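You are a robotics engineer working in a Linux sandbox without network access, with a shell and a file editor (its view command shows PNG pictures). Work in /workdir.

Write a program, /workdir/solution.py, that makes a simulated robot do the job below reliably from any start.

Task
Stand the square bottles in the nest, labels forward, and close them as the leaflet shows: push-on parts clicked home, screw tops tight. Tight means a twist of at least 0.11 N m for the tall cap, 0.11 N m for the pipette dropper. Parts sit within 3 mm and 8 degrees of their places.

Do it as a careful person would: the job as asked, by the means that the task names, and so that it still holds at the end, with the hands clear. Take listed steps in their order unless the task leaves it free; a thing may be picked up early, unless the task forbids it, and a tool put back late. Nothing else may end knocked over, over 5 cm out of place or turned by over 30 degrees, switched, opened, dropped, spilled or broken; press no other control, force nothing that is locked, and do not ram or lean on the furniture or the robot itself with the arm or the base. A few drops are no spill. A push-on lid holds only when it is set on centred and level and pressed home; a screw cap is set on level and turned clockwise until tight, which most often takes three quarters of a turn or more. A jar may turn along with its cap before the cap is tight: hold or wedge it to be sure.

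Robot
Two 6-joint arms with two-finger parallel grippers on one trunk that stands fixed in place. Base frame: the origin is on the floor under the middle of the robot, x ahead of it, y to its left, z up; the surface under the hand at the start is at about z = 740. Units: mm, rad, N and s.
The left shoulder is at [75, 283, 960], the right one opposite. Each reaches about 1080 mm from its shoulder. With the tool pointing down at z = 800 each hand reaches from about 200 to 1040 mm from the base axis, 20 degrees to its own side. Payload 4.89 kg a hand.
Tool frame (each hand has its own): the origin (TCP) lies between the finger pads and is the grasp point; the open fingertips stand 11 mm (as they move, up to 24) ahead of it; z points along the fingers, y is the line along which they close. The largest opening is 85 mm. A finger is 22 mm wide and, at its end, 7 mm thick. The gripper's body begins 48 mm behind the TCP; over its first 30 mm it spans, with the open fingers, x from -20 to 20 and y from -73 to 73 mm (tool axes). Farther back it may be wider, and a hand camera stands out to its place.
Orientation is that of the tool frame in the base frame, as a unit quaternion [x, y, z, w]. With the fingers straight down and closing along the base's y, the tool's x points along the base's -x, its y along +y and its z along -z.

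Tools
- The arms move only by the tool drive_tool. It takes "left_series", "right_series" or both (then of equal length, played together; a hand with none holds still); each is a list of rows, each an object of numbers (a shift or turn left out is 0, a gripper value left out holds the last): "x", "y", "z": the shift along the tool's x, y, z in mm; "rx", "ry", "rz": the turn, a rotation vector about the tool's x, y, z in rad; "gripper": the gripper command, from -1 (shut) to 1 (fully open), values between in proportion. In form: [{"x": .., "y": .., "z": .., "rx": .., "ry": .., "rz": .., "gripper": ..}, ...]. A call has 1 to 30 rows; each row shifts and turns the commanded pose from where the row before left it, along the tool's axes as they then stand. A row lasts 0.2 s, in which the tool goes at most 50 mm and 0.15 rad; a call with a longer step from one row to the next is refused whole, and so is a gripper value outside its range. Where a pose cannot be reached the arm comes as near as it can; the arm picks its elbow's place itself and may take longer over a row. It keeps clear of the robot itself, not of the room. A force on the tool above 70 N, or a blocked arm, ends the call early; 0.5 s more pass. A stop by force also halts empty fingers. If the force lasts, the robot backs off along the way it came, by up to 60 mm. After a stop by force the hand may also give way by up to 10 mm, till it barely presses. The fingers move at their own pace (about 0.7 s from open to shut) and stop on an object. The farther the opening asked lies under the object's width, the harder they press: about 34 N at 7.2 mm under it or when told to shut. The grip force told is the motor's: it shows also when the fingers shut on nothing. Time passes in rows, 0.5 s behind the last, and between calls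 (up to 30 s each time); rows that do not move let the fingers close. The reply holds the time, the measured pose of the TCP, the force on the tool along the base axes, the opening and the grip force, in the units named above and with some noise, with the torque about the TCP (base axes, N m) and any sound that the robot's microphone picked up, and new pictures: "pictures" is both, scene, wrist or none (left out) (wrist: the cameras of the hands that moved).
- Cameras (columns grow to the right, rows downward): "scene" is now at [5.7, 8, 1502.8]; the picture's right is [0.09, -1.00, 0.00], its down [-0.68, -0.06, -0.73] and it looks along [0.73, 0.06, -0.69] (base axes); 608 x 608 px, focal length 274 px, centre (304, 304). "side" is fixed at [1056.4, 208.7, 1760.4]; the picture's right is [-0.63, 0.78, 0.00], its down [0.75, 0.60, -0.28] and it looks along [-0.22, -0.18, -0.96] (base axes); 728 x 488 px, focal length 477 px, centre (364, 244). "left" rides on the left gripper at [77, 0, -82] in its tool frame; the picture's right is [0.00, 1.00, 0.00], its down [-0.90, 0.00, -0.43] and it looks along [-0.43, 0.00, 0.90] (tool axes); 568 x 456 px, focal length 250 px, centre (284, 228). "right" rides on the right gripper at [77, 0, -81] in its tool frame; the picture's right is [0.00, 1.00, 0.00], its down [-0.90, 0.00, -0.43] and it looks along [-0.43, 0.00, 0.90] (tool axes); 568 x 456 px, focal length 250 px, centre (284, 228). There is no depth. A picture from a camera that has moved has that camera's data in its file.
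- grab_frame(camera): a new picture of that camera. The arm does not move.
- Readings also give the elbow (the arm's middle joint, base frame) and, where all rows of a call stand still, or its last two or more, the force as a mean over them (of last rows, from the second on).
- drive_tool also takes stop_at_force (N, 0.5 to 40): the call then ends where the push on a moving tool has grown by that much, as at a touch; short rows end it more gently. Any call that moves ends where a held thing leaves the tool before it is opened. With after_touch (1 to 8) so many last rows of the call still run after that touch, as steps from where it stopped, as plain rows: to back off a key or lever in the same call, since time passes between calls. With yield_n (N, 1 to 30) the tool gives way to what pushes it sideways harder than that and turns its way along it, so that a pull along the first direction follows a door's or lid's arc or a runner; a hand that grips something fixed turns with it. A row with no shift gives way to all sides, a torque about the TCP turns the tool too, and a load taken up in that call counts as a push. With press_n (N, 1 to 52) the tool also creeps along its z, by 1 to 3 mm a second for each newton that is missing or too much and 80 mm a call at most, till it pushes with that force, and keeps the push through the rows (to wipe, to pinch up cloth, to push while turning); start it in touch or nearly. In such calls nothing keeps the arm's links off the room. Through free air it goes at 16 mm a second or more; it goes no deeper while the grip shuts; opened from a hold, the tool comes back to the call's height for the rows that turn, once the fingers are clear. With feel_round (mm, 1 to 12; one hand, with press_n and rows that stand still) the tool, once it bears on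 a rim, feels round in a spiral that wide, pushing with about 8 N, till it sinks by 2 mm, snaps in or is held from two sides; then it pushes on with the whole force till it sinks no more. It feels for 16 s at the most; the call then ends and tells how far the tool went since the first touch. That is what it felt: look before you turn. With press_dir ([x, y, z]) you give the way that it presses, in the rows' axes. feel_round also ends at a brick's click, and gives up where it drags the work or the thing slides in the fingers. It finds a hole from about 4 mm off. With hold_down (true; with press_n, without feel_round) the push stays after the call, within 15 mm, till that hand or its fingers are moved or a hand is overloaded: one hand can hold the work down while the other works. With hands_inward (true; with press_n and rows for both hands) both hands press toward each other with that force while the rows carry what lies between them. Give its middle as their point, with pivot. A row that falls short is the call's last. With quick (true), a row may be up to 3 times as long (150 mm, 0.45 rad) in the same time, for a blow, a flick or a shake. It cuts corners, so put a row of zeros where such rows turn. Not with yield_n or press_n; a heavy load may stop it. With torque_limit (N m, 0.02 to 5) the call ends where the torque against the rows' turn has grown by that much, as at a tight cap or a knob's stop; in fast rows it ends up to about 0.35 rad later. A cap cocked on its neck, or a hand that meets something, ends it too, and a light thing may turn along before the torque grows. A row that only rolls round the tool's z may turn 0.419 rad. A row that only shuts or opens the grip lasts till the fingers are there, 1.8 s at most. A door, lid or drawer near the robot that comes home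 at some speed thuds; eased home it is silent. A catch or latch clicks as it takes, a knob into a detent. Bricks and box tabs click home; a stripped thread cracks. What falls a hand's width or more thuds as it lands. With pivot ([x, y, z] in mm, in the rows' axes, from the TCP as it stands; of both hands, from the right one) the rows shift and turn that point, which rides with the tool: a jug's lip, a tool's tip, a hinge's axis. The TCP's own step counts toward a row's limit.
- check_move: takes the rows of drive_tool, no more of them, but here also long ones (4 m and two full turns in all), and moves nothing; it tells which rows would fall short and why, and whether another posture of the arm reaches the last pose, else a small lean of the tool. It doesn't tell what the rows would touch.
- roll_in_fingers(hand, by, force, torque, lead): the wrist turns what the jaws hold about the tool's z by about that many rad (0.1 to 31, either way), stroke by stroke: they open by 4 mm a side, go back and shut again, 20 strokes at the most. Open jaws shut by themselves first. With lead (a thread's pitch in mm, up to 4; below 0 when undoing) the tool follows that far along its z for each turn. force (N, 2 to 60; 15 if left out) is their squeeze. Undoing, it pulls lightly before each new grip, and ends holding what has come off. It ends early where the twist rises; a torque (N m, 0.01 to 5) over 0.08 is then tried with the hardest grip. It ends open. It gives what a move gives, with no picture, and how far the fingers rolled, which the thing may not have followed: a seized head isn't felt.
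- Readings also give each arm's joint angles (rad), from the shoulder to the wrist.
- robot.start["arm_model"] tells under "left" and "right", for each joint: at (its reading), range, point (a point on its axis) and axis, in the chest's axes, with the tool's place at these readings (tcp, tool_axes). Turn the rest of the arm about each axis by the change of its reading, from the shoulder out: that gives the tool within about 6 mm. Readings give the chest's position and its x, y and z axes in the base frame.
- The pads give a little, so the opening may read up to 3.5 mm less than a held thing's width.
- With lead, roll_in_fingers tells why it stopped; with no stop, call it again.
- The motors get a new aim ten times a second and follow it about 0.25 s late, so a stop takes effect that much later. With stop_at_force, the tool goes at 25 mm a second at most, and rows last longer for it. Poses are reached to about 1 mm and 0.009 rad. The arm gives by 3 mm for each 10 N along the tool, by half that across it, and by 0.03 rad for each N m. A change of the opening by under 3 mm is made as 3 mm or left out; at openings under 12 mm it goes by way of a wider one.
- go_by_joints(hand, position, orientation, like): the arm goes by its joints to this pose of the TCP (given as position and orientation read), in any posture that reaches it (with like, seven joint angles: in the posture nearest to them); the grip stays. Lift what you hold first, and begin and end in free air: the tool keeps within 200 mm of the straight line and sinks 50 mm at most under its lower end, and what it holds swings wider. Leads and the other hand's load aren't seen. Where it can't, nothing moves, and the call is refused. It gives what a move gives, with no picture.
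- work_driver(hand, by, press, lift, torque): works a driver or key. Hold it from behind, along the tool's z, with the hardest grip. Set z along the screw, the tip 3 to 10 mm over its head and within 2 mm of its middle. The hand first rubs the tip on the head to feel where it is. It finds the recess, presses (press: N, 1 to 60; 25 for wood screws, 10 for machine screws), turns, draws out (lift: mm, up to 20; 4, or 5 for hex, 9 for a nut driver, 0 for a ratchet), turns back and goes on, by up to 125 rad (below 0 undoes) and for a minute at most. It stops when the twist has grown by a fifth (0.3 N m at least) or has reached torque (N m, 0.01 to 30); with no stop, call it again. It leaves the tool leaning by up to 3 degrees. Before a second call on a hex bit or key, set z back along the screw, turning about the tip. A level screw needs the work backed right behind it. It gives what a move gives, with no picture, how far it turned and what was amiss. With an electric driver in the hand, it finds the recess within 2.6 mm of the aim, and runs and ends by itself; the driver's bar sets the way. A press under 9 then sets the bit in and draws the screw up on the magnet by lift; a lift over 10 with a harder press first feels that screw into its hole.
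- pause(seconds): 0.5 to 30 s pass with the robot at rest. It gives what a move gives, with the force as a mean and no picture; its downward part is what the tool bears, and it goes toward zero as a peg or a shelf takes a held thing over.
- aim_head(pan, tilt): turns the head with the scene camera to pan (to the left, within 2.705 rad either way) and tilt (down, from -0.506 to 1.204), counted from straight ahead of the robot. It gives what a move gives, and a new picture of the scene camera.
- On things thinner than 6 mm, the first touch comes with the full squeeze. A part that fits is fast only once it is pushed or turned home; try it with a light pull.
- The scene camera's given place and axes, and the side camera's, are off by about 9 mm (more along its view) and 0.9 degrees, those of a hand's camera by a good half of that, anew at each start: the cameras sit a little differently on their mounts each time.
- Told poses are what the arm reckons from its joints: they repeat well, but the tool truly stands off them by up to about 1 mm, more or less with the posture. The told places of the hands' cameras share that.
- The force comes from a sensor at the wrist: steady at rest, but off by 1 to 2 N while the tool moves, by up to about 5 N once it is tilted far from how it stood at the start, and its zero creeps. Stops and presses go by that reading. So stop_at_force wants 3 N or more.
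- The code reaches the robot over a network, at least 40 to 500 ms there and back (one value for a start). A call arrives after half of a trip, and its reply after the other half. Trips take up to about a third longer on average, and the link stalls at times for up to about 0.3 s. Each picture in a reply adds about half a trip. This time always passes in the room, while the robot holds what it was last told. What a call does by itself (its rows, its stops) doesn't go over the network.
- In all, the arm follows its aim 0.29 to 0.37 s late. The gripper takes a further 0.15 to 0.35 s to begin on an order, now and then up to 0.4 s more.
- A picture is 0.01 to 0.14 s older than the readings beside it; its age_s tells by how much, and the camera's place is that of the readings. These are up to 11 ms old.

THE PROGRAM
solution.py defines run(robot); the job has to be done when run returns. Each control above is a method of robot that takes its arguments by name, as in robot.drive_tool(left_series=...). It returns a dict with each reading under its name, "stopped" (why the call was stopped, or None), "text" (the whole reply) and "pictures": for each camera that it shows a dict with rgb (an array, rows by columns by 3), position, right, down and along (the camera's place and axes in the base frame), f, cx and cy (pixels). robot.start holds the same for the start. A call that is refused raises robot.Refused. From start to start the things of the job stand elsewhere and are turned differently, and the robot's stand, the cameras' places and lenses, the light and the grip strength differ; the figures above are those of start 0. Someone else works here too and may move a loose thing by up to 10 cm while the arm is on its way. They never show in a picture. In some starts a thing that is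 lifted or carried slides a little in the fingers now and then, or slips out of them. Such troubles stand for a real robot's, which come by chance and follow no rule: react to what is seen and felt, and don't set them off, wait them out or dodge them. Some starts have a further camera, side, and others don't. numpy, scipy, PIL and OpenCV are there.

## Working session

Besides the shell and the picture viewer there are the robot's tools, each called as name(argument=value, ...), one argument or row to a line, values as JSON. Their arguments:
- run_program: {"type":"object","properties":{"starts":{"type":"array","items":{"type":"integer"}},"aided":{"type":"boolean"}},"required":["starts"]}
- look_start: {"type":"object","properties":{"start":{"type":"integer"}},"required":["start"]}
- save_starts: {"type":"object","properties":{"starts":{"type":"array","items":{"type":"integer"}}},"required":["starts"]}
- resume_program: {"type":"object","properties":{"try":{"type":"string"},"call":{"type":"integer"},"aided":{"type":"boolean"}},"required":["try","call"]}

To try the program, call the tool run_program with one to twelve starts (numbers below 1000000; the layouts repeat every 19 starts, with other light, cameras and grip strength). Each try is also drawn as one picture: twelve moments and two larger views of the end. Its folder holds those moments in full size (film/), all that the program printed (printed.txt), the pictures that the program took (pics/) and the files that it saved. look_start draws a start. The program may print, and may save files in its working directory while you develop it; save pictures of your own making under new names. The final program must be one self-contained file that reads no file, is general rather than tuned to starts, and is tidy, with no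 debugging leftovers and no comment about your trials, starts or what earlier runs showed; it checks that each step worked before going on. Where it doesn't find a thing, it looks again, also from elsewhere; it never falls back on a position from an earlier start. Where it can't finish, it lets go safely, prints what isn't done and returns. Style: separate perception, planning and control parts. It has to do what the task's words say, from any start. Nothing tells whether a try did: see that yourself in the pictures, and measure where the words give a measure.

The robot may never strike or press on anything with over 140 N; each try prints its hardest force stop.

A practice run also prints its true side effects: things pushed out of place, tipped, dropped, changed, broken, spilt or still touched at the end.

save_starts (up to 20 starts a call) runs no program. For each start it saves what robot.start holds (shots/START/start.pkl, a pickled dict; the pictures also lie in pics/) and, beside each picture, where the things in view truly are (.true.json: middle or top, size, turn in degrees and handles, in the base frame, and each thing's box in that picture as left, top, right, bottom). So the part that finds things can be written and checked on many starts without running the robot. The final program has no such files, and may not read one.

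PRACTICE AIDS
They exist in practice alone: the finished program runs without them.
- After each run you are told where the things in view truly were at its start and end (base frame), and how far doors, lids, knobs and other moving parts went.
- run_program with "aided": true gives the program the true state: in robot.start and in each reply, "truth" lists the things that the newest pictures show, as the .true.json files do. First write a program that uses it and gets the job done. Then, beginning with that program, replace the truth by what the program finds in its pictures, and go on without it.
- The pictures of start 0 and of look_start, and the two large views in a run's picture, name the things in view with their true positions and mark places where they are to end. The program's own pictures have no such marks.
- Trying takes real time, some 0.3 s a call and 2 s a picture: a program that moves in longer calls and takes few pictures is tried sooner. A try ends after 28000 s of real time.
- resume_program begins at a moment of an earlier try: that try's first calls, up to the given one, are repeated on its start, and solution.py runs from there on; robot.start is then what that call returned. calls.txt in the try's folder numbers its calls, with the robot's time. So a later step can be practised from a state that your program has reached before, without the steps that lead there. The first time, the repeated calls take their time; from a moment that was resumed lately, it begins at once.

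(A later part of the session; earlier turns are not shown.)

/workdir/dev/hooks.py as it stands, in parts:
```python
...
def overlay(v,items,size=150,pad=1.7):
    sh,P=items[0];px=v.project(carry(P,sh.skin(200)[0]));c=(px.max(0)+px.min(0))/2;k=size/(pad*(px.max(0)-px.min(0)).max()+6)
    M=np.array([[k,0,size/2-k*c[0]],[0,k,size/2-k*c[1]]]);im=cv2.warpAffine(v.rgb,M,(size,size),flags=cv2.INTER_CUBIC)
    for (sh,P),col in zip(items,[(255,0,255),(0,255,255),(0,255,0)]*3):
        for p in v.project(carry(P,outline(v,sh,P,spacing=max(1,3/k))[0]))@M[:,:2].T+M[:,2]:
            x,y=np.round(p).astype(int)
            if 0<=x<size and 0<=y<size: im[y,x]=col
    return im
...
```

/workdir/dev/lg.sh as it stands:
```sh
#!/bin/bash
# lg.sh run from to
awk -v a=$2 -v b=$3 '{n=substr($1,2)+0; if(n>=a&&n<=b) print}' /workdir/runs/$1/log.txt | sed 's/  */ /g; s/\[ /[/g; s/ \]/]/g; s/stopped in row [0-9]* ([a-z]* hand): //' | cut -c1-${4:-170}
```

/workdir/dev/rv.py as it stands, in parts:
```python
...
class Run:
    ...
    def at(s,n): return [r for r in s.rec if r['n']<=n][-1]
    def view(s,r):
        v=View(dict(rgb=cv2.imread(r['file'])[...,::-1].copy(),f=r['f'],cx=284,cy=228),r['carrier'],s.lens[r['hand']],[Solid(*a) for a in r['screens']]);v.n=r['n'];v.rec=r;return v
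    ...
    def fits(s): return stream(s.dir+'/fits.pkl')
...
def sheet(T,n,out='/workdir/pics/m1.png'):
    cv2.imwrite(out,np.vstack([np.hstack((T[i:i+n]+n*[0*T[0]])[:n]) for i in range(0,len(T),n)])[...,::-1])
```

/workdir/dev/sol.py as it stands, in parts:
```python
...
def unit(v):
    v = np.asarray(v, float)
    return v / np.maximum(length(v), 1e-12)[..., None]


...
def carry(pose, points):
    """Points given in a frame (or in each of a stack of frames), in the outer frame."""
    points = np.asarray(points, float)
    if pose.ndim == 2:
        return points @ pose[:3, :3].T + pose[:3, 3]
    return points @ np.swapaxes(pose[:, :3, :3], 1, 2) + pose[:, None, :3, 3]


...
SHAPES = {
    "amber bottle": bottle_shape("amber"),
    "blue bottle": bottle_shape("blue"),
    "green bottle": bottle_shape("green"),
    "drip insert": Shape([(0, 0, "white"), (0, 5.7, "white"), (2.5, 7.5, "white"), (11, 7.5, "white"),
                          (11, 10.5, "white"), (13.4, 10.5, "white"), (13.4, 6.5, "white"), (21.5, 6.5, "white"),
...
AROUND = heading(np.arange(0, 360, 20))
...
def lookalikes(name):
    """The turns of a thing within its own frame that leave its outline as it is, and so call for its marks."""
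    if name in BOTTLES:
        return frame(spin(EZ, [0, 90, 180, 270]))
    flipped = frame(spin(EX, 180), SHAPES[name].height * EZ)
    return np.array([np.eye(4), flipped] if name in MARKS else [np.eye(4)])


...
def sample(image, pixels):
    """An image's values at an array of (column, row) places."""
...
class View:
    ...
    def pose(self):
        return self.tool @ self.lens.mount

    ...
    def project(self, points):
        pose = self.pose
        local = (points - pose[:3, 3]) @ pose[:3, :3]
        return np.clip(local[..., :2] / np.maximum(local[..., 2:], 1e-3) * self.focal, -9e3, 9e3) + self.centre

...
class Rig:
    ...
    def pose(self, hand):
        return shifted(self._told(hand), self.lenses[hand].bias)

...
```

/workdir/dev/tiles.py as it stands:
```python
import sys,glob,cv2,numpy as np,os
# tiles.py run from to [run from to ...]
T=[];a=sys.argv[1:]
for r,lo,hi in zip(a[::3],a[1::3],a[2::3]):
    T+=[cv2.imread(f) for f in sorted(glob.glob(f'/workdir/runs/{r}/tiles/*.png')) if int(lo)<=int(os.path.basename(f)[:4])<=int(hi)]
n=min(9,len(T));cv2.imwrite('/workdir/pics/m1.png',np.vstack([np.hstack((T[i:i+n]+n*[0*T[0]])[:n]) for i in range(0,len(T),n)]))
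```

run_program(
  starts=[38,39,40,41,43,46,47,48,49,50,51,52],
  aided=true,
)

```text
start 38: the program ran to its end; ended at 1314 s after 387 calls; force stops 0; side effects: none; picture: runs/019_start38/film.png
truly, at the start (base frame, mm): amber square bottle middle [811.0, -212.0, 791.0], turned 176.0 degrees; blue square bottle middle [895.0, -218.0, 791.0], turned -27.0 degrees; green square bottle middle [713.0, -23.0, 791.0], turned 64.0 degrees; drip insert middle [922.0, -74.0, 749.0], turned -24.0 degrees; tall cap middle [935.0, 196.0, 754.0], turned 90.0 degrees; pour spout middle [925.0, 31.0, 752.0], turned -76.0 degrees; dust cap middle [682.0, 297.0, 755.0], turned 11.0 degrees; pipette dropper middle [685.0, 173.0, 762.0], turned 56.0 degrees; closure trial leaflet middle [496.0, -95.0, 873.0], turned 94.0 degrees; marker pen middle [550.0, 560.0, 909.0], turned -170.0 degrees; bottle nest middle [790.0, -10.0, 766.0], turned 90.0 degrees; closure trial board middle [770.0, -10.0, 770.0], turned 90.0 degrees; cheesecloth middle [720.0, -509.0, 768.0], its own corners [[736.0, -491.0, 749.0], [777.0, -401.0, 744.0], [744.0, -574.0, 770.0], [680.0, -658.0, 741.0]], 21% lying open; stapler middle [790.0, 560.0, 916.0], turned -100.0 degrees; stapler arm middle [790.0, 558.0, 941.0], turned to -0.0 degrees (shut 0.0, open 9.0)
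truly, at the end (base frame, mm): amber square bottle middle [790.0, -85.0, 805.0], turned 88.0 degrees; blue square bottle middle [791.0, -10.0, 805.0], turned 90.0 degrees; green square bottle middle [790.0, 64.0, 805.0], turned 91.0 degrees; drip insert middle [790.0, -85.0, 851.0], turned -169.0 degrees; tall cap middle [790.0, -85.0, 851.0], turned 0.0 degrees; pour spout middle [791.0, -10.0, 862.0], turned -135.0 degrees; dust cap middle [682.0, 297.0, 755.0], turned 11.0 degrees; pipette dropper middle [790.0, 64.0, 832.0], turned 47.0 degrees; marker pen middle [550.0, 560.0, 909.0], turned -170.0 degrees; stapler arm middle [790.0, 558.0, 941.0], turned to -0.0 degrees (shut 0.0, open 9.0); stapler middle [790.0, 560.0, 916.0], turned -100.0 degrees; ink pad middle [510.0, 750.0, 907.0], turned -90.0 degrees; PACKED stamp middle [630.0, 780.0, 935.0], turned -90.0 degrees; cheesecloth middle [720.0, -509.0, 768.0], its own corners [[736.0, -491.0, 749.0], [777.0, -401.0, 744.0], [744.0, -574.0, 770.0], [680.0, -658.0, 741.0]], 21% lying open
truly, parts that move: stapler arm turns from 0 (shut) to 9 (open) degrees: -0 at the start, -0 to -0 on the way, -0 at the end
Not done: the pour spout; it was not found.
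Not done: the dust cap; it was not begun.

start 39: the program ran to its end; ended at 1346 s after 452 calls; force stops 0; side effects: none; picture: runs/019_start39/film.png
truly, at the start (base frame, mm): amber square bottle middle [877.0, -238.0, 764.0], turned 90.0 degrees; blue square bottle middle [833.0, -367.0, 758.0], turned 34.0 degrees; green square bottle middle [571.0, -99.0, 791.0], turned -7.0 degrees; drip insert middle [790.0, -14.0, 758.0], turned -71.0 degrees; tall cap middle [579.0, 337.0, 754.0], turned -178.0 degrees; pour spout middle [766.0, 95.0, 760.0], turned 2.0 degrees; dust cap middle [842.0, 252.0, 747.0], turned 49.0 degrees; pipette dropper middle [734.0, 318.0, 754.0], turned 154.0 degrees; stapler arm middle [690.0, 559.0, 941.0], turned to -0.0 degrees (shut 0.0, open 9.0); stapler middle [690.0, 560.0, 916.0], turned -100.0 degrees; marker pen middle [450.0, 560.0, 909.0], turned -170.0 degrees; closure trial leaflet middle [397.0, -13.0, 873.0], turned 93.0 degrees; bottle nest middle [690.0, -10.0, 766.0], turned 90.0 degrees; closure trial board middle [670.0, -10.0, 770.0], turned 90.0 degrees; tape dispenser middle [900.0, 550.0, 936.0], turned -90.0 degrees; cheesecloth middle [620.0, -509.0, 768.0], its own corners [[636.0, -490.0, 749.0], [677.0, -401.0, 744.0], [644.0, -573.0, 770.0], [580.0, -657.0, 741.0]], 21% lying open
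truly, at the end (base frame, mm): amber square bottle middle [690.0, -85.0, 805.0], turned 87.0 degrees; blue square bottle middle [691.0, -9.0, 805.0], turned 90.0 degrees; green square bottle middle [690.0, 65.0, 805.0], turned 91.0 degrees; drip insert middle [690.0, -85.0, 851.0], turned -142.0 degrees; tall cap middle [690.0, -85.0, 851.0], turned 57.0 degrees; pour spout middle [691.0, -9.0, 862.0], turned 131.0 degrees; dust cap middle [691.0, -9.0, 887.0], turned 105.0 degrees; pipette dropper middle [690.0, 65.0, 832.0], turned -12.0 degrees; stapler arm middle [690.0, 559.0, 941.0], turned to -0.0 degrees (shut 0.0, open 9.0); marker pen middle [450.0, 560.0, 909.0], turned -170.0 degrees; stapler middle [690.0, 560.0, 916.0], turned -100.0 degrees; PACKED stamp middle [530.0, 780.0, 935.0], turned -90.0 degrees; ink pad middle [410.0, 750.0, 907.0], turned -90.0 degrees; cheesecloth middle [620.0, -509.0, 768.0], its own corners [[636.0, -490.0, 749.0], [677.0, -401.0, 744.0], [644.0, -573.0, 770.0], [580.0, -657.0, 741.0]], 21% lying open; tape dispenser middle [900.0, 550.0, 936.0], turned -90.0 degrees
truly, parts that move: stapler arm turns from 0 (shut) to 9 (open) degrees: -0 at the start, -0 to -0 on the way, -0 at the end
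All three bottles stand in the nest and are closed.

start 40: the program ran to its end; ended at 1098 s after 360 calls; force stops 0; side effects: none; picture: runs/019_start40/film.png
truly, at the start (base frame, mm): amber square bottle middle [776.0, -263.0, 791.0], turned 122.0 degrees; blue square bottle middle [851.0, -94.0, 791.0], turned 118.0 degrees; green square bottle middle [653.0, 32.0, 791.0], turned -9.0 degrees; drip insert middle [834.0, 144.0, 758.0], turned 167.0 degrees; tall cap middle [748.0, 340.0, 764.0], turned -25.0 degrees; pour spout middle [872.0, 54.0, 752.0], turned 154.0 degrees; dust cap middle [812.0, 280.0, 755.0], turned 155.0 degrees; pipette dropper middle [628.0, 325.0, 763.0], turned -62.0 degrees; stapler arm middle [740.0, 608.0, 941.0], turned to -0.0 degrees (shut 0.0, open 9.0); stapler middle [740.0, 610.0, 916.0], turned -100.0 degrees; closure trial leaflet middle [452.0, 80.0, 873.0], turned 94.0 degrees; marker pen middle [500.0, 610.0, 909.0], turned -170.0 degrees; cheesecloth middle [670.0, -459.0, 768.0], its own corners [[686.0, -441.0, 749.0], [727.0, -351.0, 744.0], [694.0, -524.0, 770.0], [630.0, -608.0, 741.0]], 21% lying open; bottle nest middle [740.0, 40.0, 766.0], turned 90.0 degrees; closure trial board middle [720.0, 40.0, 770.0], turned 90.0 degrees; tape dispenser middle [950.0, 600.0, 936.0], turned -90.0 degrees
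truly, at the end (base frame, mm): amber square bottle middle [740.0, -36.0, 805.0], turned 89.0 degrees; blue square bottle middle [741.0, 40.0, 805.0], turned 91.0 degrees; green square bottle middle [740.0, 115.0, 805.0], turned 90.0 degrees; drip insert middle [740.0, -36.0, 851.0], turned -133.0 degrees; tall cap middle [740.0, -36.0, 851.0], turned -144.0 degrees; pour spout middle [741.0, 40.0, 862.0], turned 61.0 degrees; dust cap middle [741.0, 40.0, 887.0], turned -83.0 degrees; pipette dropper middle [740.0, 115.0, 832.0], turned -45.0 degrees; marker pen middle [500.0, 610.0, 909.0], turned -170.0 degrees; stapler arm middle [740.0, 608.0, 941.0], turned to -0.0 degrees (shut 0.0, open 9.0); stapler middle [740.0, 610.0, 916.0], turned -100.0 degrees; ink pad middle [460.0, 800.0, 907.0], turned -90.0 degrees; PACKED stamp middle [580.0, 830.0, 935.0], turned -90.0 degrees; cheesecloth middle [670.0, -459.0, 768.0], its own corners [[686.0, -441.0, 749.0], [727.0, -351.0, 744.0], [694.0, -524.0, 770.0], [630.0, -608.0, 741.0]], 21% lying open; tape dispenser middle [950.0, 600.0, 936.0], turned -90.0 degrees
truly, parts that move: stapler arm turns from 0 (shut) to 9 (open) degrees: -0 at the start, -0 to -0 on the way, -0 at the end
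All three bottles stand in the nest and are closed.

start 41: the program ran to its end; ended at 1154 s after 375 calls; force stops 0; side effects: none; picture: runs/019_start41/film.png
truly, at the start (base frame, mm): amber square bottle middle [879.0, -193.0, 791.0], turned 20.0 degrees; blue square bottle middle [814.0, -157.0, 791.0], turned -147.0 degrees; green square bottle middle [676.0, -18.0, 791.0], turned 91.0 degrees; drip insert middle [924.0, -9.0, 749.0], turned -178.0 degrees; tall cap middle [816.0, 264.0, 764.0], turned -130.0 degrees; pour spout middle [940.0, 46.0, 752.0], turned -88.0 degrees; dust cap middle [652.0, 213.0, 755.0], turned 165.0 degrees; pipette dropper middle [628.0, 306.0, 763.0], turned 49.0 degrees; stapler middle [790.0, 610.0, 916.0], turned -100.0 degrees; marker pen middle [550.0, 610.0, 909.0], turned -170.0 degrees; stapler arm middle [790.0, 608.0, 941.0], turned to -0.0 degrees (shut 0.0, open 9.0); closure trial leaflet middle [499.0, -4.0, 873.0], turned 90.0 degrees; tape dispenser middle [1000.0, 600.0, 936.0], turned -90.0 degrees; bottle nest middle [790.0, 40.0, 766.0], turned 90.0 degrees; closure trial board middle [770.0, 40.0, 770.0], turned 90.0 degrees; cheesecloth middle [720.0, -459.0, 768.0], its own corners [[736.0, -441.0, 749.0], [777.0, -351.0, 744.0], [744.0, -524.0, 770.0], [680.0, -608.0, 741.0]], 21% lying open
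truly, at the end (base frame, mm): amber square bottle middle [790.0, -35.0, 805.0], turned 90.0 degrees; blue square bottle middle [790.0, 40.0, 805.0], turned 90.0 degrees; green square bottle middle [790.0, 115.0, 805.0], turned 88.0 degrees; drip insert middle [790.0, -35.0, 851.0], turned -112.0 degrees; tall cap middle [816.0, 264.0, 764.0], turned -130.0 degrees; pour spout middle [790.0, 40.0, 862.0], turned -147.0 degrees; dust cap middle [790.0, 40.0, 887.0], turned 58.0 degrees; pipette dropper middle [790.0, 115.0, 832.0], turned 150.0 degrees; marker pen middle [550.0, 610.0, 909.0], turned -170.0 degrees; stapler arm middle [790.0, 608.0, 941.0], turned to -0.0 degrees (shut 0.0, open 9.0); stapler middle [790.0, 610.0, 916.0], turned -100.0 degrees; ink pad middle [510.0, 800.0, 907.0], turned -90.0 degrees; PACKED stamp middle [630.0, 830.0, 935.0], turned -90.0 degrees; cheesecloth middle [720.0, -459.0, 768.0], its own corners [[736.0, -441.0, 749.0], [777.0, -351.0, 744.0], [744.0, -524.0, 770.0], [680.0, -608.0, 741.0]], 21% lying open
truly, parts that move: stapler arm turns from 0 (shut) to 9 (open) degrees: -0 at the start, -0 to -0 on the way, -0 at the end
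Not done: the tall cap; it is out of the fingers' reach.

start 43: the program ran to its end; ended at 1352 s after 450 calls; force stops 0; side effects: none; picture: runs/019_start43/film.png
truly, at the start (base frame, mm): amber square bottle middle [803.0, -333.0, 758.0], turned -75.0 degrees; blue square bottle middle [660.0, -349.0, 760.0], turned 111.0 degrees; green square bottle middle [556.0, 91.0, 791.0], turned -34.0 degrees; drip insert middle [833.0, 46.0, 750.0], turned -9.0 degrees; tall cap middle [713.0, 359.0, 764.0], turned 44.0 degrees; pour spout middle [800.0, 144.0, 760.0], turned 154.0 degrees; dust cap middle [510.0, 208.0, 747.0], turned -180.0 degrees; pipette dropper middle [584.0, 330.0, 763.0], turned 33.0 degrees; stapler middle [690.0, 610.0, 916.0], turned -100.0 degrees; stapler arm middle [690.0, 609.0, 941.0], turned to -0.0 degrees (shut 0.0, open 9.0); marker pen middle [450.0, 610.0, 909.0], turned -170.0 degrees; cheesecloth middle [620.0, -459.0, 767.0], its own corners [[636.0, -440.0, 750.0], [681.0, -355.0, 741.0], [644.0, -524.0, 770.0], [580.0, -607.0, 741.0]], 21% lying open; closure trial leaflet middle [400.0, 99.0, 873.0], turned 90.0 degrees; tape dispenser middle [900.0, 600.0, 936.0], turned -90.0 degrees; bottle nest middle [690.0, 40.0, 766.0], turned 90.0 degrees; closure trial board middle [670.0, 40.0, 770.0], turned 90.0 degrees
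truly, at the end (base frame, mm): amber square bottle middle [690.0, -35.0, 805.0], turned 91.0 degrees; blue square bottle middle [690.0, 39.0, 805.0], turned 90.0 degrees; green square bottle middle [690.0, 115.0, 805.0], turned 88.0 degrees; drip insert middle [690.0, -35.0, 851.0], turned -71.0 degrees; tall cap middle [690.0, -35.0, 851.0], turned -164.0 degrees; pour spout middle [690.0, 39.0, 862.0], turned 49.0 degrees; dust cap middle [690.0, 39.0, 887.0], turned 47.0 degrees; pipette dropper middle [690.0, 115.0, 832.0], turned -16.0 degrees; stapler arm middle [690.0, 609.0, 941.0], turned to -0.0 degrees (shut 0.0, open 9.0); marker pen middle [450.0, 610.0, 909.0], turned -170.0 degrees; stapler middle [690.0, 610.0, 916.0], turned -100.0 degrees; cheesecloth middle [620.0, -459.0, 767.0], its own corners [[636.0, -440.0, 749.0], [683.0, -356.0, 741.0], [643.0, -524.0, 770.0], [580.0, -607.0, 741.0]], 21% lying open; PACKED stamp middle [530.0, 830.0, 935.0], turned -90.0 degrees; ink pad middle [410.0, 800.0, 907.0], turned -90.0 degrees; tape dispenser middle [900.0, 600.0, 936.0], turned -90.0 degrees
truly, parts that move: stapler arm turns from 0 (shut) to 9 (open) degrees: -0 at the start, -0 to -0 on the way, -0 at the end
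All three bottles stand in the nest and are closed.

start 46: the program ran to its end; ended at 1187 s after 402 calls; force stops 0; side effects: none; picture: runs/019_start46/film.png
truly, at the start (base frame, mm): amber square bottle middle [902.0, -337.0, 758.0], turned 99.0 degrees; blue square bottle middle [782.0, -257.0, 791.0], turned -54.0 degrees; green square bottle middle [708.0, -162.0, 791.0], turned 171.0 degrees; drip insert middle [952.0, 32.0, 758.0], turned 43.0 degrees; tall cap middle [683.0, 201.0, 764.0], turned 154.0 degrees; pour spout middle [951.0, 111.0, 760.0], turned 126.0 degrees; dust cap middle [765.0, 230.0, 755.0], turned 50.0 degrees; pipette dropper middle [807.0, 351.0, 763.0], turned -2.0 degrees; closure trial leaflet middle [548.0, -10.0, 873.0], turned 91.0 degrees; marker pen middle [600.0, 610.0, 909.0], turned -170.0 degrees; cheesecloth middle [770.0, -459.0, 768.0], its own corners [[786.0, -441.0, 749.0], [827.0, -351.0, 744.0], [794.0, -524.0, 770.0], [730.0, -608.0, 741.0]], 21% lying open; bottle nest middle [840.0, 40.0, 766.0], turned 90.0 degrees; closure trial board middle [820.0, 40.0, 770.0], turned 90.0 degrees; stapler middle [840.0, 610.0, 916.0], turned -100.0 degrees
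truly, at the end (base frame, mm): amber square bottle middle [841.0, -35.0, 805.0], turned 90.0 degrees; blue square bottle middle [841.0, 39.0, 805.0], turned 90.0 degrees; green square bottle middle [840.0, 115.0, 805.0], turned 91.0 degrees; drip insert middle [841.0, -35.0, 851.0], turned 62.0 degrees; tall cap middle [731.0, 42.0, 764.0], turned 154.0 degrees; pour spout middle [841.0, 39.0, 862.0], turned 65.0 degrees; dust cap middle [841.0, 39.0, 887.0], turned 92.0 degrees; pipette dropper middle [840.0, 115.0, 832.0], turned -15.0 degrees; marker pen middle [600.0, 610.0, 909.0], turned -170.0 degrees; stapler arm middle [840.0, 608.0, 941.0], turned to -0.0 degrees (shut 0.0, open 9.0); ink pad middle [560.0, 800.0, 907.0], turned -90.0 degrees; stapler middle [840.0, 610.0, 916.0], turned -100.0 degrees; PACKED stamp middle [680.0, 830.0, 935.0], turned -90.0 degrees; cheesecloth middle [770.0, -459.0, 768.0], its own corners [[786.0, -441.0, 749.0], [827.0, -351.0, 744.0], [794.0, -524.0, 770.0], [730.0, -608.0, 741.0]], 21% lying open
truly, parts that move: stapler arm turns from 0 (shut) to 9 (open) degrees: -0 at the start, -0 to -0 on the way, -0 at the end
Not done: the tall cap; it is out of the fingers' reach.

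start 47: the program ran to its end; ended at 1176 s after 354 calls; force stops 0; side effects: none; picture: runs/019_start47/film.png
truly, at the start (base frame, mm): amber square bottle middle [859.0, -278.0, 791.0], turned -82.0 degrees; blue square bottle middle [847.0, -432.0, 758.0], turned 113.0 degrees; green square bottle middle [658.0, -187.0, 791.0], turned 82.0 degrees; drip insert middle [820.0, 39.0, 758.0], turned -154.0 degrees; tall cap middle [668.0, 256.0, 764.0], turned 15.0 degrees; pour spout middle [956.0, -55.0, 753.0], turned -8.0 degrees; dust cap middle [622.0, 112.0, 755.0], turned 160.0 degrees; pipette dropper middle [723.0, 259.0, 763.0], turned -23.0 degrees; marker pen middle [500.0, 510.0, 909.0], turned -170.0 degrees; closure trial leaflet middle [441.0, 2.0, 873.0], turned 90.0 degrees; bottle nest middle [740.0, -60.0, 766.0], turned 90.0 degrees; closure trial board middle [720.0, -60.0, 770.0], turned 90.0 degrees; stapler middle [740.0, 510.0, 916.0], turned -100.0 degrees; stapler arm middle [740.0, 508.0, 941.0], turned to -0.0 degrees (shut 0.0, open 9.0); cheesecloth middle [670.0, -559.0, 768.0], its own corners [[686.0, -541.0, 749.0], [727.0, -451.0, 744.0], [694.0, -624.0, 770.0], [630.0, -708.0, 741.0]], 21% lying open
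truly, at the end (base frame, mm): amber square bottle middle [739.0, -135.0, 805.0], turned 91.0 degrees; blue square bottle middle [740.0, -60.0, 805.0], turned 90.0 degrees; green square bottle middle [739.0, 15.0, 805.0], turned 90.0 degrees; drip insert middle [739.0, -135.0, 851.0], turned -139.0 degrees; tall cap middle [739.0, -135.0, 851.0], turned -44.0 degrees; pour spout middle [740.0, -60.0, 862.0], turned 154.0 degrees; dust cap middle [740.0, -60.0, 887.0], turned -143.0 degrees; pipette dropper middle [739.0, 15.0, 832.0], turned -15.0 degrees; marker pen middle [500.0, 510.0, 909.0], turned -170.0 degrees; stapler arm middle [740.0, 508.0, 941.0], turned to -0.0 degrees (shut 0.0, open 9.0); stapler middle [740.0, 510.0, 916.0], turned -100.0 degrees; cheesecloth middle [670.0, -559.0, 768.0], its own corners [[686.0, -541.0, 749.0], [727.0, -451.0, 744.0], [694.0, -624.0, 770.0], [630.0, -708.0, 741.0]], 21% lying open; tape dispenser middle [950.0, 500.0, 936.0], turned -90.0 degrees
truly, parts that move: stapler arm turns from 0 (shut) to 9 (open) degrees: -0 at the start, -0 to -0 on the way, -0 at the end
All three bottles stand in the nest and are closed.

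start 48: the program ran to its end; ended at 1111 s after 346 calls; force stops 0; side effects: none; picture: runs/019_start48/film.png
truly, at the start (base frame, mm): amber square bottle middle [794.0, -248.0, 791.0], turned 73.0 degrees; blue square bottle middle [793.0, -162.0, 791.0], turned -104.0 degrees; green square bottle middle [556.0, -99.0, 791.0], turned 84.0 degrees; drip insert middle [844.0, 127.0, 750.0], turned 110.0 degrees; tall cap middle [565.0, 303.0, 764.0], turned 30.0 degrees; pour spout middle [794.0, -66.0, 760.0], turned -79.0 degrees; dust cap middle [632.0, 289.0, 755.0], turned -168.0 degrees; pipette dropper middle [672.0, 368.0, 755.0], turned 87.0 degrees; cheesecloth middle [620.0, -459.0, 768.0], its own corners [[636.0, -440.0, 749.0], [677.0, -351.0, 744.0], [644.0, -523.0, 770.0], [580.0, -607.0, 741.0]], 21% lying open; marker pen middle [450.0, 610.0, 909.0], turned -170.0 degrees; stapler middle [690.0, 610.0, 916.0], turned -100.0 degrees; stapler arm middle [690.0, 609.0, 941.0], turned to -0.0 degrees (shut 0.0, open 9.0); closure trial leaflet middle [403.0, 68.0, 873.0], turned 90.0 degrees; bottle nest middle [690.0, 40.0, 766.0], turned 90.0 degrees; closure trial board middle [670.0, 40.0, 770.0], turned 90.0 degrees
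truly, at the end (base frame, mm): amber square bottle middle [691.0, -34.0, 805.0], turned 90.0 degrees; blue square bottle middle [691.0, 40.0, 805.0], turned 90.0 degrees; green square bottle middle [690.0, 115.0, 805.0], turned 89.0 degrees; drip insert middle [691.0, -34.0, 851.0], turned -64.0 degrees; tall cap middle [565.0, 303.0, 764.0], turned 31.0 degrees; pour spout middle [691.0, 40.0, 862.0], turned -163.0 degrees; dust cap middle [691.0, 40.0, 887.0], turned 39.0 degrees; pipette dropper middle [690.0, 115.0, 832.0], turned 149.0 degrees; stapler arm middle [690.0, 609.0, 941.0], turned to -0.0 degrees (shut 0.0, open 9.0); marker pen middle [450.0, 610.0, 909.0], turned -170.0 degrees; stapler middle [690.0, 610.0, 916.0], turned -100.0 degrees; cheesecloth middle [620.0, -459.0, 768.0], its own corners [[636.0, -440.0, 749.0], [677.0, -351.0, 744.0], [644.0, -523.0, 770.0], [580.0, -607.0, 741.0]], 21% lying open; tape dispenser middle [900.0, 600.0, 936.0], turned -90.0 degrees
truly, parts that move: stapler arm turns from 0 (shut) to 9 (open) degrees: -0 at the start, -0 to -0 on the way, -0 at the end
Not done: the tall cap; it is out of the fingers' reach.

start 49: the program ran to its end; ended at 955 s after 337 calls; force stops 0; side effects: none; picture: runs/019_start49/film.png
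truly, at the start (base frame, mm): amber square bottle middle [703.0, -489.0, 764.0], turned -180.0 degrees; blue square bottle middle [957.0, -373.0, 758.0], turned -172.0 degrees; green square bottle middle [713.0, -121.0, 791.0], turned -85.0 degrees; drip insert middle [872.0, -75.0, 759.0], turned -148.0 degrees; tall cap middle [703.0, 183.0, 764.0], turned -169.0 degrees; pour spout middle [900.0, -23.0, 760.0], turned -133.0 degrees; dust cap middle [889.0, 95.0, 755.0], turned 36.0 degrees; pipette dropper middle [805.0, 187.0, 762.0], turned -70.0 degrees; stapler middle [790.0, 460.0, 916.0], turned -100.0 degrees; stapler arm middle [790.0, 459.0, 941.0], turned to -0.0 degrees (shut 0.0, open 9.0); marker pen middle [550.0, 460.0, 909.0], turned -170.0 degrees; closure trial leaflet middle [505.0, -181.0, 873.0], turned 93.0 degrees; cheesecloth middle [719.0, -610.0, 766.0], its own corners [[736.0, -590.0, 749.0], [787.0, -509.0, 745.0], [743.0, -675.0, 769.0], [679.0, -758.0, 741.0]], 21% lying open; tape dispenser middle [1000.0, 450.0, 936.0], turned -90.0 degrees; bottle nest middle [790.0, -110.0, 766.0], turned 90.0 degrees; closure trial board middle [770.0, -110.0, 770.0], turned 90.0 degrees
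truly, at the end (base frame, mm): amber square bottle middle [703.0, -489.0, 764.0], turned -180.0 degrees; blue square bottle middle [790.0, -109.0, 805.0], turned 91.0 degrees; green square bottle middle [790.0, -35.0, 805.0], turned 91.0 degrees; drip insert middle [872.0, -75.0, 759.0], turned -148.0 degrees; tall cap middle [702.0, 184.0, 764.0], turned -169.0 degrees; pour spout middle [790.0, -109.0, 862.0], turned 49.0 degrees; dust cap middle [790.0, -109.0, 887.0], turned 56.0 degrees; pipette dropper middle [790.0, -35.0, 832.0], turned 75.0 degrees; marker pen middle [550.0, 460.0, 909.0], turned -170.0 degrees; ink pad middle [510.0, 650.0, 907.0], turned -90.0 degrees; PACKED stamp middle [630.0, 680.0, 935.0], turned -90.0 degrees; stapler arm middle [790.0, 459.0, 941.0], turned to -0.0 degrees (shut 0.0, open 9.0); stapler middle [790.0, 460.0, 916.0], turned -100.0 degrees; cheesecloth middle [719.0, -610.0, 766.0], its own corners [[736.0, -590.0, 749.0], [787.0, -509.0, 745.0], [743.0, -675.0, 769.0], [679.0, -758.0, 741.0]], 21% lying open
truly, parts that move: stapler arm turns from 0 (shut) to 9 (open) degrees: -0 at the start, -0 to -0 on the way, -0 at the end
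Not done: the amber bottle; it is out of the fingers' reach.
Not done: the drip insert; it was not begun.
Not done: the tall cap; it was not begun.

start 50: the program ran to its end; ended at 1227 s after 417 calls; force stops 0; side effects: none; picture: runs/019_start50/film.png
truly, at the start (base frame, mm): amber square bottle middle [906.0, -235.0, 791.0], turned -154.0 degrees; blue square bottle middle [980.0, -331.0, 758.0], turned 157.0 degrees; green square bottle middle [701.0, -349.0, 791.0], turned -57.0 degrees; drip insert middle [873.0, -15.0, 758.0], turned 2.0 degrees; tall cap middle [676.0, 198.0, 764.0], turned 49.0 degrees; pour spout middle [884.0, -146.0, 760.0], turned -72.0 degrees; dust cap middle [898.0, 285.0, 747.0], turned 115.0 degrees; pipette dropper middle [877.0, 124.0, 763.0], turned 72.0 degrees; closure trial leaflet middle [506.0, -51.0, 873.0], turned 87.0 degrees; marker pen middle [550.0, 510.0, 909.0], turned -170.0 degrees; bottle nest middle [790.0, -60.0, 766.0], turned 90.0 degrees; closure trial board middle [770.0, -60.0, 770.0], turned 90.0 degrees; cheesecloth middle [720.0, -559.0, 768.0], its own corners [[736.0, -541.0, 749.0], [777.0, -451.0, 744.0], [744.0, -624.0, 770.0], [680.0, -708.0, 741.0]], 21% lying open; stapler middle [790.0, 510.0, 916.0], turned -100.0 degrees; stapler arm middle [790.0, 508.0, 941.0], turned to -0.0 degrees (shut 0.0, open 9.0)
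truly, at the end (base frame, mm): amber square bottle middle [790.0, -135.0, 805.0], turned 91.0 degrees; blue square bottle middle [791.0, -60.0, 805.0], turned 90.0 degrees; green square bottle middle [790.0, 14.0, 805.0], turned 88.0 degrees; drip insert middle [790.0, -135.0, 851.0], turned -84.0 degrees; tall cap middle [790.0, -135.0, 851.0], turned -70.0 degrees; pour spout middle [791.0, -60.0, 862.0], turned -124.0 degrees; dust cap middle [791.0, -60.0, 887.0], turned -96.0 degrees; pipette dropper middle [790.0, 14.0, 832.0], turned 118.0 degrees; marker pen middle [550.0, 510.0, 909.0], turned -170.0 degrees; ink pad middle [510.0, 700.0, 907.0], turned -90.0 degrees; stapler arm middle [790.0, 508.0, 941.0], turned to -0.0 degrees (shut 0.0, open 9.0); PACKED stamp middle [630.0, 730.0, 935.0], turned -90.0 degrees; stapler middle [790.0, 510.0, 916.0], turned -100.0 degrees; cheesecloth middle [720.0, -559.0, 768.0], its own corners [[736.0, -541.0, 749.0], [777.0, -451.0, 744.0], [744.0, -624.0, 770.0], [680.0, -708.0, 741.0]], 21% lying open
truly, parts that move: stapler arm turns from 0 (shut) to 9 (open) degrees: -0 at the start, -0 to -0 on the way, -0 at the end
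All three bottles stand in the nest and are closed.

start 51: the program ran to its end; ended at 1189 s after 401 calls; force stops 0; side effects: none; picture: runs/019_start51/film.png
truly, at the start (base frame, mm): amber square bottle middle [766.0, -256.0, 791.0], turned 71.0 degrees; blue square bottle middle [963.0, -76.0, 758.0], turned -65.0 degrees; green square bottle middle [756.0, -152.0, 791.0], turned 164.0 degrees; drip insert middle [903.0, 2.0, 758.0], turned 113.0 degrees; tall cap middle [755.0, 359.0, 764.0], turned 170.0 degrees; pour spout middle [889.0, 186.0, 760.0], turned -115.0 degrees; dust cap middle [712.0, 220.0, 755.0], turned -49.0 degrees; pipette dropper middle [880.0, 234.0, 763.0], turned 78.0 degrees; closure trial leaflet middle [507.0, 62.0, 873.0], turned 87.0 degrees; cheesecloth middle [720.0, -459.0, 768.0], its own corners [[736.0, -441.0, 749.0], [777.0, -351.0, 744.0], [744.0, -524.0, 770.0], [680.0, -608.0, 741.0]], 21% lying open; marker pen middle [550.0, 610.0, 909.0], turned -170.0 degrees; stapler middle [790.0, 610.0, 916.0], turned -100.0 degrees; stapler arm middle [790.0, 608.0, 941.0], turned to -0.0 degrees (shut 0.0, open 9.0); bottle nest middle [790.0, 40.0, 766.0], turned 90.0 degrees; closure trial board middle [770.0, 40.0, 770.0], turned 90.0 degrees
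truly, at the end (base frame, mm): amber square bottle middle [790.0, -35.0, 805.0], turned 91.0 degrees; blue square bottle middle [791.0, 40.0, 805.0], turned 91.0 degrees; green square bottle middle [790.0, 115.0, 805.0], turned 91.0 degrees; drip insert middle [790.0, -35.0, 851.0], turned 173.0 degrees; tall cap middle [790.0, -35.0, 851.0], turned 82.0 degrees; pour spout middle [791.0, 40.0, 862.0], turned -99.0 degrees; dust cap middle [791.0, 40.0, 887.0], turned 60.0 degrees; pipette dropper middle [790.0, 115.0, 832.0], turned 136.0 degrees; marker pen middle [550.0, 610.0, 909.0], turned -170.0 degrees; stapler arm middle [790.0, 608.0, 941.0], turned to -0.0 degrees (shut 0.0, open 9.0); stapler middle [790.0, 610.0, 916.0], turned -100.0 degrees; ink pad middle [510.0, 800.0, 907.0], turned -90.0 degrees; PACKED stamp middle [630.0, 830.0, 935.0], turned -90.0 degrees; cheesecloth middle [720.0, -459.0, 768.0], its own corners [[736.0, -441.0, 749.0], [777.0, -351.0, 744.0], [744.0, -524.0, 770.0], [680.0, -608.0, 741.0]], 21% lying open
truly, parts that move: stapler arm turns from 0 (shut) to 9 (open) degrees: -0 at the start, -0 to -0 on the way, -0 at the end
All three bottles stand in the nest and are closed.

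start 52: the program ran to its end; ended at 1349 s after 421 calls; force stops 0; side effects: none; picture: runs/019_start52/film.png
truly, at the start (base frame, mm): amber square bottle middle [919.0, -432.0, 758.0], turned -171.0 degrees; blue square bottle middle [940.0, -232.0, 791.0], turned -148.0 degrees; green square bottle middle [689.0, -152.0, 791.0], turned 62.0 degrees; drip insert middle [978.0, -150.0, 750.0], turned -97.0 degrees; tall cap middle [841.0, 240.0, 764.0], turned 81.0 degrees; pour spout middle [999.0, 5.0, 753.0], turned -31.0 degrees; dust cap middle [867.0, 195.0, 755.0], turned 49.0 degrees; pipette dropper middle [750.0, 301.0, 754.0], turned -69.0 degrees; closure trial leaflet middle [551.0, -49.0, 873.0], turned 89.0 degrees; marker pen middle [600.0, 510.0, 909.0], turned -170.0 degrees; cheesecloth middle [770.0, -559.0, 768.0], its own corners [[786.0, -541.0, 749.0], [827.0, -451.0, 744.0], [794.0, -624.0, 770.0], [730.0, -708.0, 741.0]], 21% lying open
truly, at the end (base frame, mm): amber square bottle middle [840.0, -136.0, 805.0], turned 90.0 degrees; blue square bottle middle [841.0, -60.0, 805.0], turned 90.0 degrees; green square bottle middle [840.0, 14.0, 805.0], turned 88.0 degrees; drip insert middle [840.0, -136.0, 851.0], turned -109.0 degrees; tall cap middle [840.0, -136.0, 851.0], turned -99.0 degrees; pour spout middle [841.0, -60.0, 862.0], turned 19.0 degrees; dust cap middle [841.0, -60.0, 887.0], turned -62.0 degrees; pipette dropper middle [840.0, 14.0, 832.0], turned 133.0 degrees; marker pen middle [600.0, 510.0, 909.0], turned -170.0 degrees; ink pad middle [560.0, 700.0, 907.0], turned -90.0 degrees; PACKED stamp middle [680.0, 730.0, 935.0], turned -90.0 degrees; stapler arm middle [840.0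, 508.0, 941.0], turned to -0.0 degrees (shut 0.0, open 9.0); stapler middle [840.0, 510.0, 916.0], turned -100.0 degrees; cheesecloth middle [770.0, -559.0, 768.0], its own corners [[786.0, -541.0, 749.0], [827.0, -451.0, 744.0], [794.0, -624.0, 770.0], [730.0, -708.0, 741.0]], 21% lying open
truly, parts that move: stapler arm turns from 0 (shut) to 9 (open) degrees: -0 at the start, -0 to -0 on the way, -0 at the end
All three bottles stand in the nest and are closed.
```

```bash
cd /workdir && cat > dev/tr.sh <<'E'
for d in /workdir/runs/$1_start*; do echo "== $(basename $d) $(grep END $d/log.txt | cut -c1-40)"; grep -E "TROUBLE|NO PATH|!!" $d/log.txt | sed 's/stopped in row [0-9]* ([a-z]* hand): //; s/; the commanded pose.*@/ @/' | awk '{n=$1;$1="";if($0==p){c++}else{if(p!="")print "  " f p (c>1?" x" c:"");p=$0;c=1;f=n}}END{if(p!="")print "  " f p (c>1?" x" c:"")}' | cut -c1-140; done
E
bash dev/tr.sh 019
```

```text
== 019_start38 #387 END real 1119 cpu 75 {'pour spout':
  #290 !! the held thing left the tool; the commanded pose is now the measured one
  #290 TROUBLE the held thing left the tool @ ['fit', 'press_home', 'line', 'follow']
  #376 !! the left tool went since the first touch: [-0.9, -0.3, -7.0] it sank and bears again, or is held from two sides; the commanded pos
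== 019_start39 #452 END real 1238 cpu 79 {}
  #66 TROUBLE it is no longer where it was @ ['pick']
  #415 TROUBLE it sits askew in the fingers @ ['fit', 'set_in', '_replan']
== 019_start40 #360 END real 988 cpu 70 {}
== 019_start41 #375 END real 1042 cpu 82 {'tall cap': "
  #181 TROUBLE it is out of the fingers' reach @ [] x9
== 019_start43 #450 END real 1250 cpu 92 {}
== 019_start46 #402 END real 1144 cpu 91 {'tall cap': "
  #89 !! the right tool went since the first touch: [-0.5, -1.4, 0.0] it sank and bears again, or is held from two sides; the commanded pose
  #249 TROUBLE it is out of the fingers' reach @ [] x8
  #389 !! the left tool went since the first touch: [1.8, 0.9, -0.2]
  #391 !! left hand out of reach, approached as far as the arm can: row 3 (row 3: joint 3 at its end (1 is at the shoulder); short by 8.0 mm
== 019_start47 #354 END real 1054 cpu 57 {}
== 019_start48 #346 END real 1006 cpu 79 {'tall cap': "
  #55 !! the held thing left the tool; the commanded pose is now the measured one
  #55 TROUBLE the held thing left the tool @ ['fit', 'set_in', '_carry_to', 'reach', 'go', 'follow']
  #75 !! the right tool went since the first touch: [1.1, 0.4, 0.0] it sank and bears again, or is held from two sides; the commanded pose i
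  #144 TROUBLE it is no longer where it was @ ['pick']
  #198 TROUBLE it is out of the fingers' reach @ [] x9
== 019_start49 #337 END real 906 cpu 80 {'amber bottle'
  #46 TROUBLE it is out of the fingers' reach @ [] x9
  #231 !! left hand out of reach, approached as far as the arm can: row 24 (row 24: the arm would meet the robot's body; short by 1.0 mm and
  #324 !! the left tool went since the first touch: [-1.2, 0.1, -8.3] it sank and bears again, or is held from two sides; the commanded pose
== 019_start50 #417 END real 1105 cpu 77 {}
  #298 TROUBLE it is out of the fingers' reach @ [] x8
== 019_start51 #401 END real 1088 cpu 74 {}
  #97 TROUBLE it is no longer where it was @ ['pick']
== 019_start52 #421 END real 1202 cpu 67 {}
  #149 !! the right tool went since the first touch: [-0.2, 1.5, -17.7] it sank and bears again, or is held from two sides; the commanded po
  #362 !! the right upper arm leant on something, up to 17 N
```

```bash
cd /workdir && dev/lg.sh 019_start38 280 296 150; echo; dev/lg.sh 019_start41 176 186 130; echo; dev/lg.sh 019_start46 220 252 130;dev/lg.sh 019_start46 84 93 130; dev/lg.sh 019_start46 380 402 330 | grep -v held; echo; dev/lg.sh 019_start50 293 302 130; grep -E "plan" runs/019_start50/log.txt | tail -4; rm -f pics/m1.png; python3 dev/tiles.py 019_start41 176 186 019_start46 220 252 019_start48 190 200 019_start50 293 302 019_start49 42 48
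```

```text
#282 seated pour n2 s0.63 at [790. -10.5 863.5] tilt 2 d [0.7 -0.6 1.3] 2° err [0. 0.5 0.5] 0
#287 touch [0.2 0.4 -0.3]: F [0.3 0. 1.3] w 15.1 | touch
#288 press [1.1 1. -1.]: F [-1.5 -0.1 23.7] w 15.6 | 
#289 press [1.6 1.5 -1.9]: F [-4.7 -1.7 37.7] w 13.6 | heard: snap
#290 !! the held thing left the tool; the commanded pose is now the measured one
#290 TROUBLE the held thing left the tool; the commanded pose is now the measured one @ ['fit', 'press_home', 'line', 'follow']
#290 BEGIN pour spout real 839 cpu 59 sim 965
#292 seen pour n1 s0.20 at [883.5 -44.7 760.4] tilt 85 d [93.9 -33.3 -103.5] 85° err [92.5 -34.7 -101.6] 0
#295 seen pour n1 s0.07 at [900.3 -36.4 760.9] tilt 96 d [16.9 8.3 0.5] 86° err [109.3 -26.4 -101.1] 0

#178 seen tall n1 s0.72 at [816. 263.9 764.4] tilt 0 d [0.1 0.3 0.5] 1° err [0. -0.1 0.4] 0
#181 seen tall n1 s0.75 at [816. 263.8 764.4] tilt 0 d [-0. -0.1 0.] 0° err [0. -0.2 0.4] 0
#181 TROUBLE it is out of the fingers' reach @ []
#181 BEGIN tall cap real 490 cpu 40 sim 531
#183 seen tall n1 s0.75 at [816.5 263.7 763.9] tilt 2 d [0.4 -0.1 -0.5] 178° err [0.5 -0.3 -0.1] 0
#185 seen tall n1 s0.77 at [816.2 263.6 764.4] tilt 0 d [-0.2 -0.1 0.5] 2° err [0.2 -0.4 0.4] 0
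#185 TROUBLE it is out of the fingers' reach @ []
#185 BEGIN tall cap real 500 cpu 42 sim 542

#220 seen tall n1 s0.63 at [683.3 200.7 764.4] tilt 0 d [-0. -0.1 -0.2] 0° err [0.3 -0.3 0.4] 0
#223 seen tall n1 s0.60 at [683.2 200.7 764.5] tilt 0 d [-0.1 -0. 0.1] 0° err [0.2 -0.3 0.5] 0
#225 seen tall n1 s0.53 at [683.1 200.6 764.4] tilt 3 d [-0.1 -0.1 -0.1] 3° err [0.1 -0.4 0.4] 0
#227 seen tall n1 s0.50 at [683.2 200.7 764.7] tilt 1 d [0.1 0. 0.3] 1° err [0.2 -0.3 0.7] 0
#227 plan left stage lean 0 waist [0. 0. 13.5] w 29/44 c243 goal [730. 40. 748.] z [0. 0. -1.]
#230 pre tall n1 s0.74 at [683. 200.8 764.5] tilt 1 d [-0.2 0.1 -0.2] 1° err [0. -0.2 0.5] 0
#234 shut [-0.8 -0.3 1.]: F [0. 0. 0.9] w 29.2 | 
#239 held tall n2 s0.63 at [730.9 41.4 786.2] tilt 2 d [0.3 -0.1 0.5] 2° err [-0.1 0.4 1.2] 1
#242 down [0.6 2.2 1.2]: F [0. -0.3 1.2] w 29.2 | touch
#244 BEGIN tall cap real 634 cpu 53 sim 694
#247 seen tall n1 s0.64 at [731.7 42.4 764.1] tilt 1 d [1.3 2.7 0.1] 1° err [0.7 0.4 0.1] 0
#249 seen tall n1 s0.70 at [731.4 41.9 765.1] tilt 0 d [-0.4 -0.5 0.9] 1° err [0.4 -0.1 1.1] 0
#249 TROUBLE it is out of the fingers' reach @ []
#249 BEGIN tall cap real 650 cpu 55 sim 710
#251 seen tall n1 s0.71 at [731. 41.1 764.2] tilt 1 d [-0.4 -0.8 -0.9] 179° err [-0. -0.9 0.2] 0
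#84 held amber n2 s0.64 at [840.6 -35.6 843.] tilt 1 d [0.1 -0.2 0.7] 1° err [0.6 -0.6 0.] 0
#88 in [-0.1 0.3 17.5]: F [-1.1 -0.9 0.1] w 36.8 | touch
#89 !! the right tool went since the first touch: [-0.5, -1.4, 0.0] it sank and bears again, or is held from two sides; the comman
#89 in [-0.7 -0.9 0.9]: F [0.1 1.5 -0.3] w 36.8 | the right tool went since the first touch: [-0.5, -1.4, 0.0] it sank and bears a
#388 in [-0. -0.4 11.3]: F [-3. -0.2 2.8] w 29.2 | touch
#389 !! the left tool went since the first touch: [1.8, 0.9, -0.2]
#389 in [0.4 1.3 3.7]: F [-3.4 1.1 5.4] w 28.8 | the left tool went since the first touch: [1.8, 0.9, -0.2]
#391 !! left hand out of reach, approached as far as the arm can: row 3 (row 3: joint 3 at its end (1 is at the shoulder); short by 8.0 mm and 0.0 rad)
#393 seated pipet n2 s0.59 at [841.1 116.3 832.9] tilt 1 d [1. 1.5 1.4] 1° err [1.1 1.3 -3.1] 0
#400 screw [-0.2 -1.3 -2.2]: F [0. -0.5 -0.3] w 44.0 | fingers rolled: 8.081 strokes: 5 stopped: the twist at the wrist rose to the torque asked for
#402 END real 1144 cpu 91 {'tall cap': "it is out of the fingers' reach"}

#295 seen dust n1 s0.72 at [899.3 285.6 747.1] tilt 86 d [0.5 0.2 -0.4] 178° err [1.3 0.6 0.1] 88
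#298 seen dust n1 s0.77 at [899.1 285.4 747.5] tilt 88 d [-0.2 -0.1 0.3] 2° err [1.1 0.4 0.5] 88
#298 TROUBLE it is out of the fingers' reach @ []
#298 BEGIN dust cap real 775 cpu 57 sim 863
#299 seen dust n1 s0.74 at [898.9 285.3 746.9] tilt 88 d [-0.2 -0.2 -0.6] 0° err [0.9 0.3 -0.1] 88
#301 seen dust n1 s0.76 at [898.9 285.5 747.3] tilt 89 d [0. 0.2 0.4] 0° err [0.9 0.5 0.3] 88
#301 TROUBLE it is out of the fingers' reach @ []
#301 BEGIN dust cap real 782 cpu 59 sim 871
#263 plan right final lean 27 waist [-2.7  0.  15.8] w 25/40 c10 goal [790. -60. 833.] z [ 0.3  0.3 -0.9]
#333 plan left final lean 78 waist [-8.   0.  21.2] w 15/19 c170 goal [791. -60. 881.] z [-0.4 -0.9 -0.2]
#366 plan left stage lean 90 waist [ 0.   0.  17.5] w 29/44 c69 goal [ 650. -168.  764.] z [-0.  0. -1.]
#386 plan right final lean 20 waist [-2.7  0.  12.5] w 29/44 c9 goal [789.  15. 784.] z [ 0.3  0.1 -0.9]
```

View /workdir/pics/m1.png

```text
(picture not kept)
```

```bash
cd /workdir && export OMP_NUM_THREADS=1 && cat > dev/t9.py <<'E'
from rv import *
sh=SHAPES['tall cap'];TT=[]
for d in sorted(glob.glob('runs/019*')):
    R=Run(d[5:]);F=[f for f in R.fits() if f[2]=='tall cap' and f[1] in('seen','pre')][:4];o=d[-2:]
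    for f in F:
        v=R.view(R.at(f[0]));P=f[4]
        for Q in P@lookalikes('tall cap'):
            sq=unit(v.eye-Q[:3,3])@-Q[:3,2]
            if sq>.3:
                L=[np.log(sample(v.smooth,v.project(carry(Q,r*AROUND)))+6).mean(-1) for r in (13.2,12.6,10,6)]
                o+=' | %.1f: %.2f %.2f %.2f sd%.2f L%.1f'%(sq,np.clip(L[0]-L[3],-.1,.6).mean(),np.median(L[0]-L[3]),np.median(L[1]-L[2]),np.std(np.r_[L[2],L[3]]),L[3].mean())
                if d[-2:] in('38','39'): TT.append(np.clip(overlay(v,[(sh,P)],150)*1.8,0,255).astype(np.uint8))
    print(o)
sheet(TT,8)
E
rm -f pics/m1.png; python3 dev/t9.py
```

```text
38 | 0.7: 0.15 0.02 0.01 sd0.70 L4.6 | 0.5: 0.40 1.00 0.33 sd0.56 L2.7 | 0.9: 0.60 1.52 1.30 sd0.13 L2.0 | 0.6: 0.35 0.38 0.21 sd0.05 L3.7
39 | 0.8: 0.60 1.42 1.19 sd0.22 L2.2 | 0.5: 0.22 0.19 0.06 sd0.04 L3.8
40 | 0.8: 0.05 -0.07 -0.01 sd0.05 L4.3 | 0.7: -0.00 0.01 0.01 sd0.03 L4.4 | 0.8: 0.11 0.00 0.00 sd0.03 L4.4 | 0.4: 0.03 0.05 0.02 sd0.03 L4.5
41 | 0.7: 0.09 0.02 -0.00 sd0.05 L4.4 | 0.7: 0.08 -0.01 0.01 sd0.01 L4.7 | 0.6: 0.23 0.06 0.01 sd0.02 L4.4 | 0.7: 0.07 -0.04 -0.01 sd0.02 L4.5
43 | 0.8: 0.05 -0.07 -0.03 sd0.03 L4.2 | 0.8: 0.00 0.00 0.01 sd0.02 L4.3 | 0.7: 0.08 -0.04 0.04 sd0.02 L4.3 | 0.6: 0.03 -0.01 0.02 sd0.02 L4.1
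46 | 0.7: 0.08 0.03 0.02 sd0.03 L4.2 | 0.7: 0.01 -0.01 -0.01 sd0.02 L4.6 | 0.6: 0.25 0.15 0.01 sd0.02 L4.4 | 0.6: 0.11 0.01 0.02 sd0.02 L4.4
47 | 0.8: -0.02 -0.07 -0.02 sd0.02 L4.2 | 0.8: 0.01 0.01 -0.00 sd0.02 L4.2 | 0.7: -0.06 -0.09 -0.05 sd0.02 L4.2
48 | 0.8: 0.12 0.01 -0.02 sd0.05 L4.4 | 0.7: 0.11 0.01 0.01 sd0.02 L4.6 | 0.7: 0.04 -0.05 -0.01 sd0.02 L4.6 | 0.8: 0.12 0.02 -0.00 sd0.02 L4.3
49
50 | 0.8: 0.00 -0.05 -0.01 sd0.03 L4.2 | 0.7: 0.04 0.01 0.00 sd0.01 L4.5 | 0.9: 0.03 -0.03 0.01 sd0.09 L4.1
51 | 0.7: 0.04 -0.01 0.01 sd0.02 L4.4 | 0.7: 0.01 -0.01 -0.00 sd0.02 L4.5 | 0.7: 0.16 0.02 -0.01 sd0.03 L4.3
52 | 0.8: -0.02 -0.05 -0.00 sd0.01 L4.5 | 0.7: 0.02 0.02 0.01 sd0.03 L4.4 | 0.6: 0.04 0.01 0.01 sd0.02 L4.4
```

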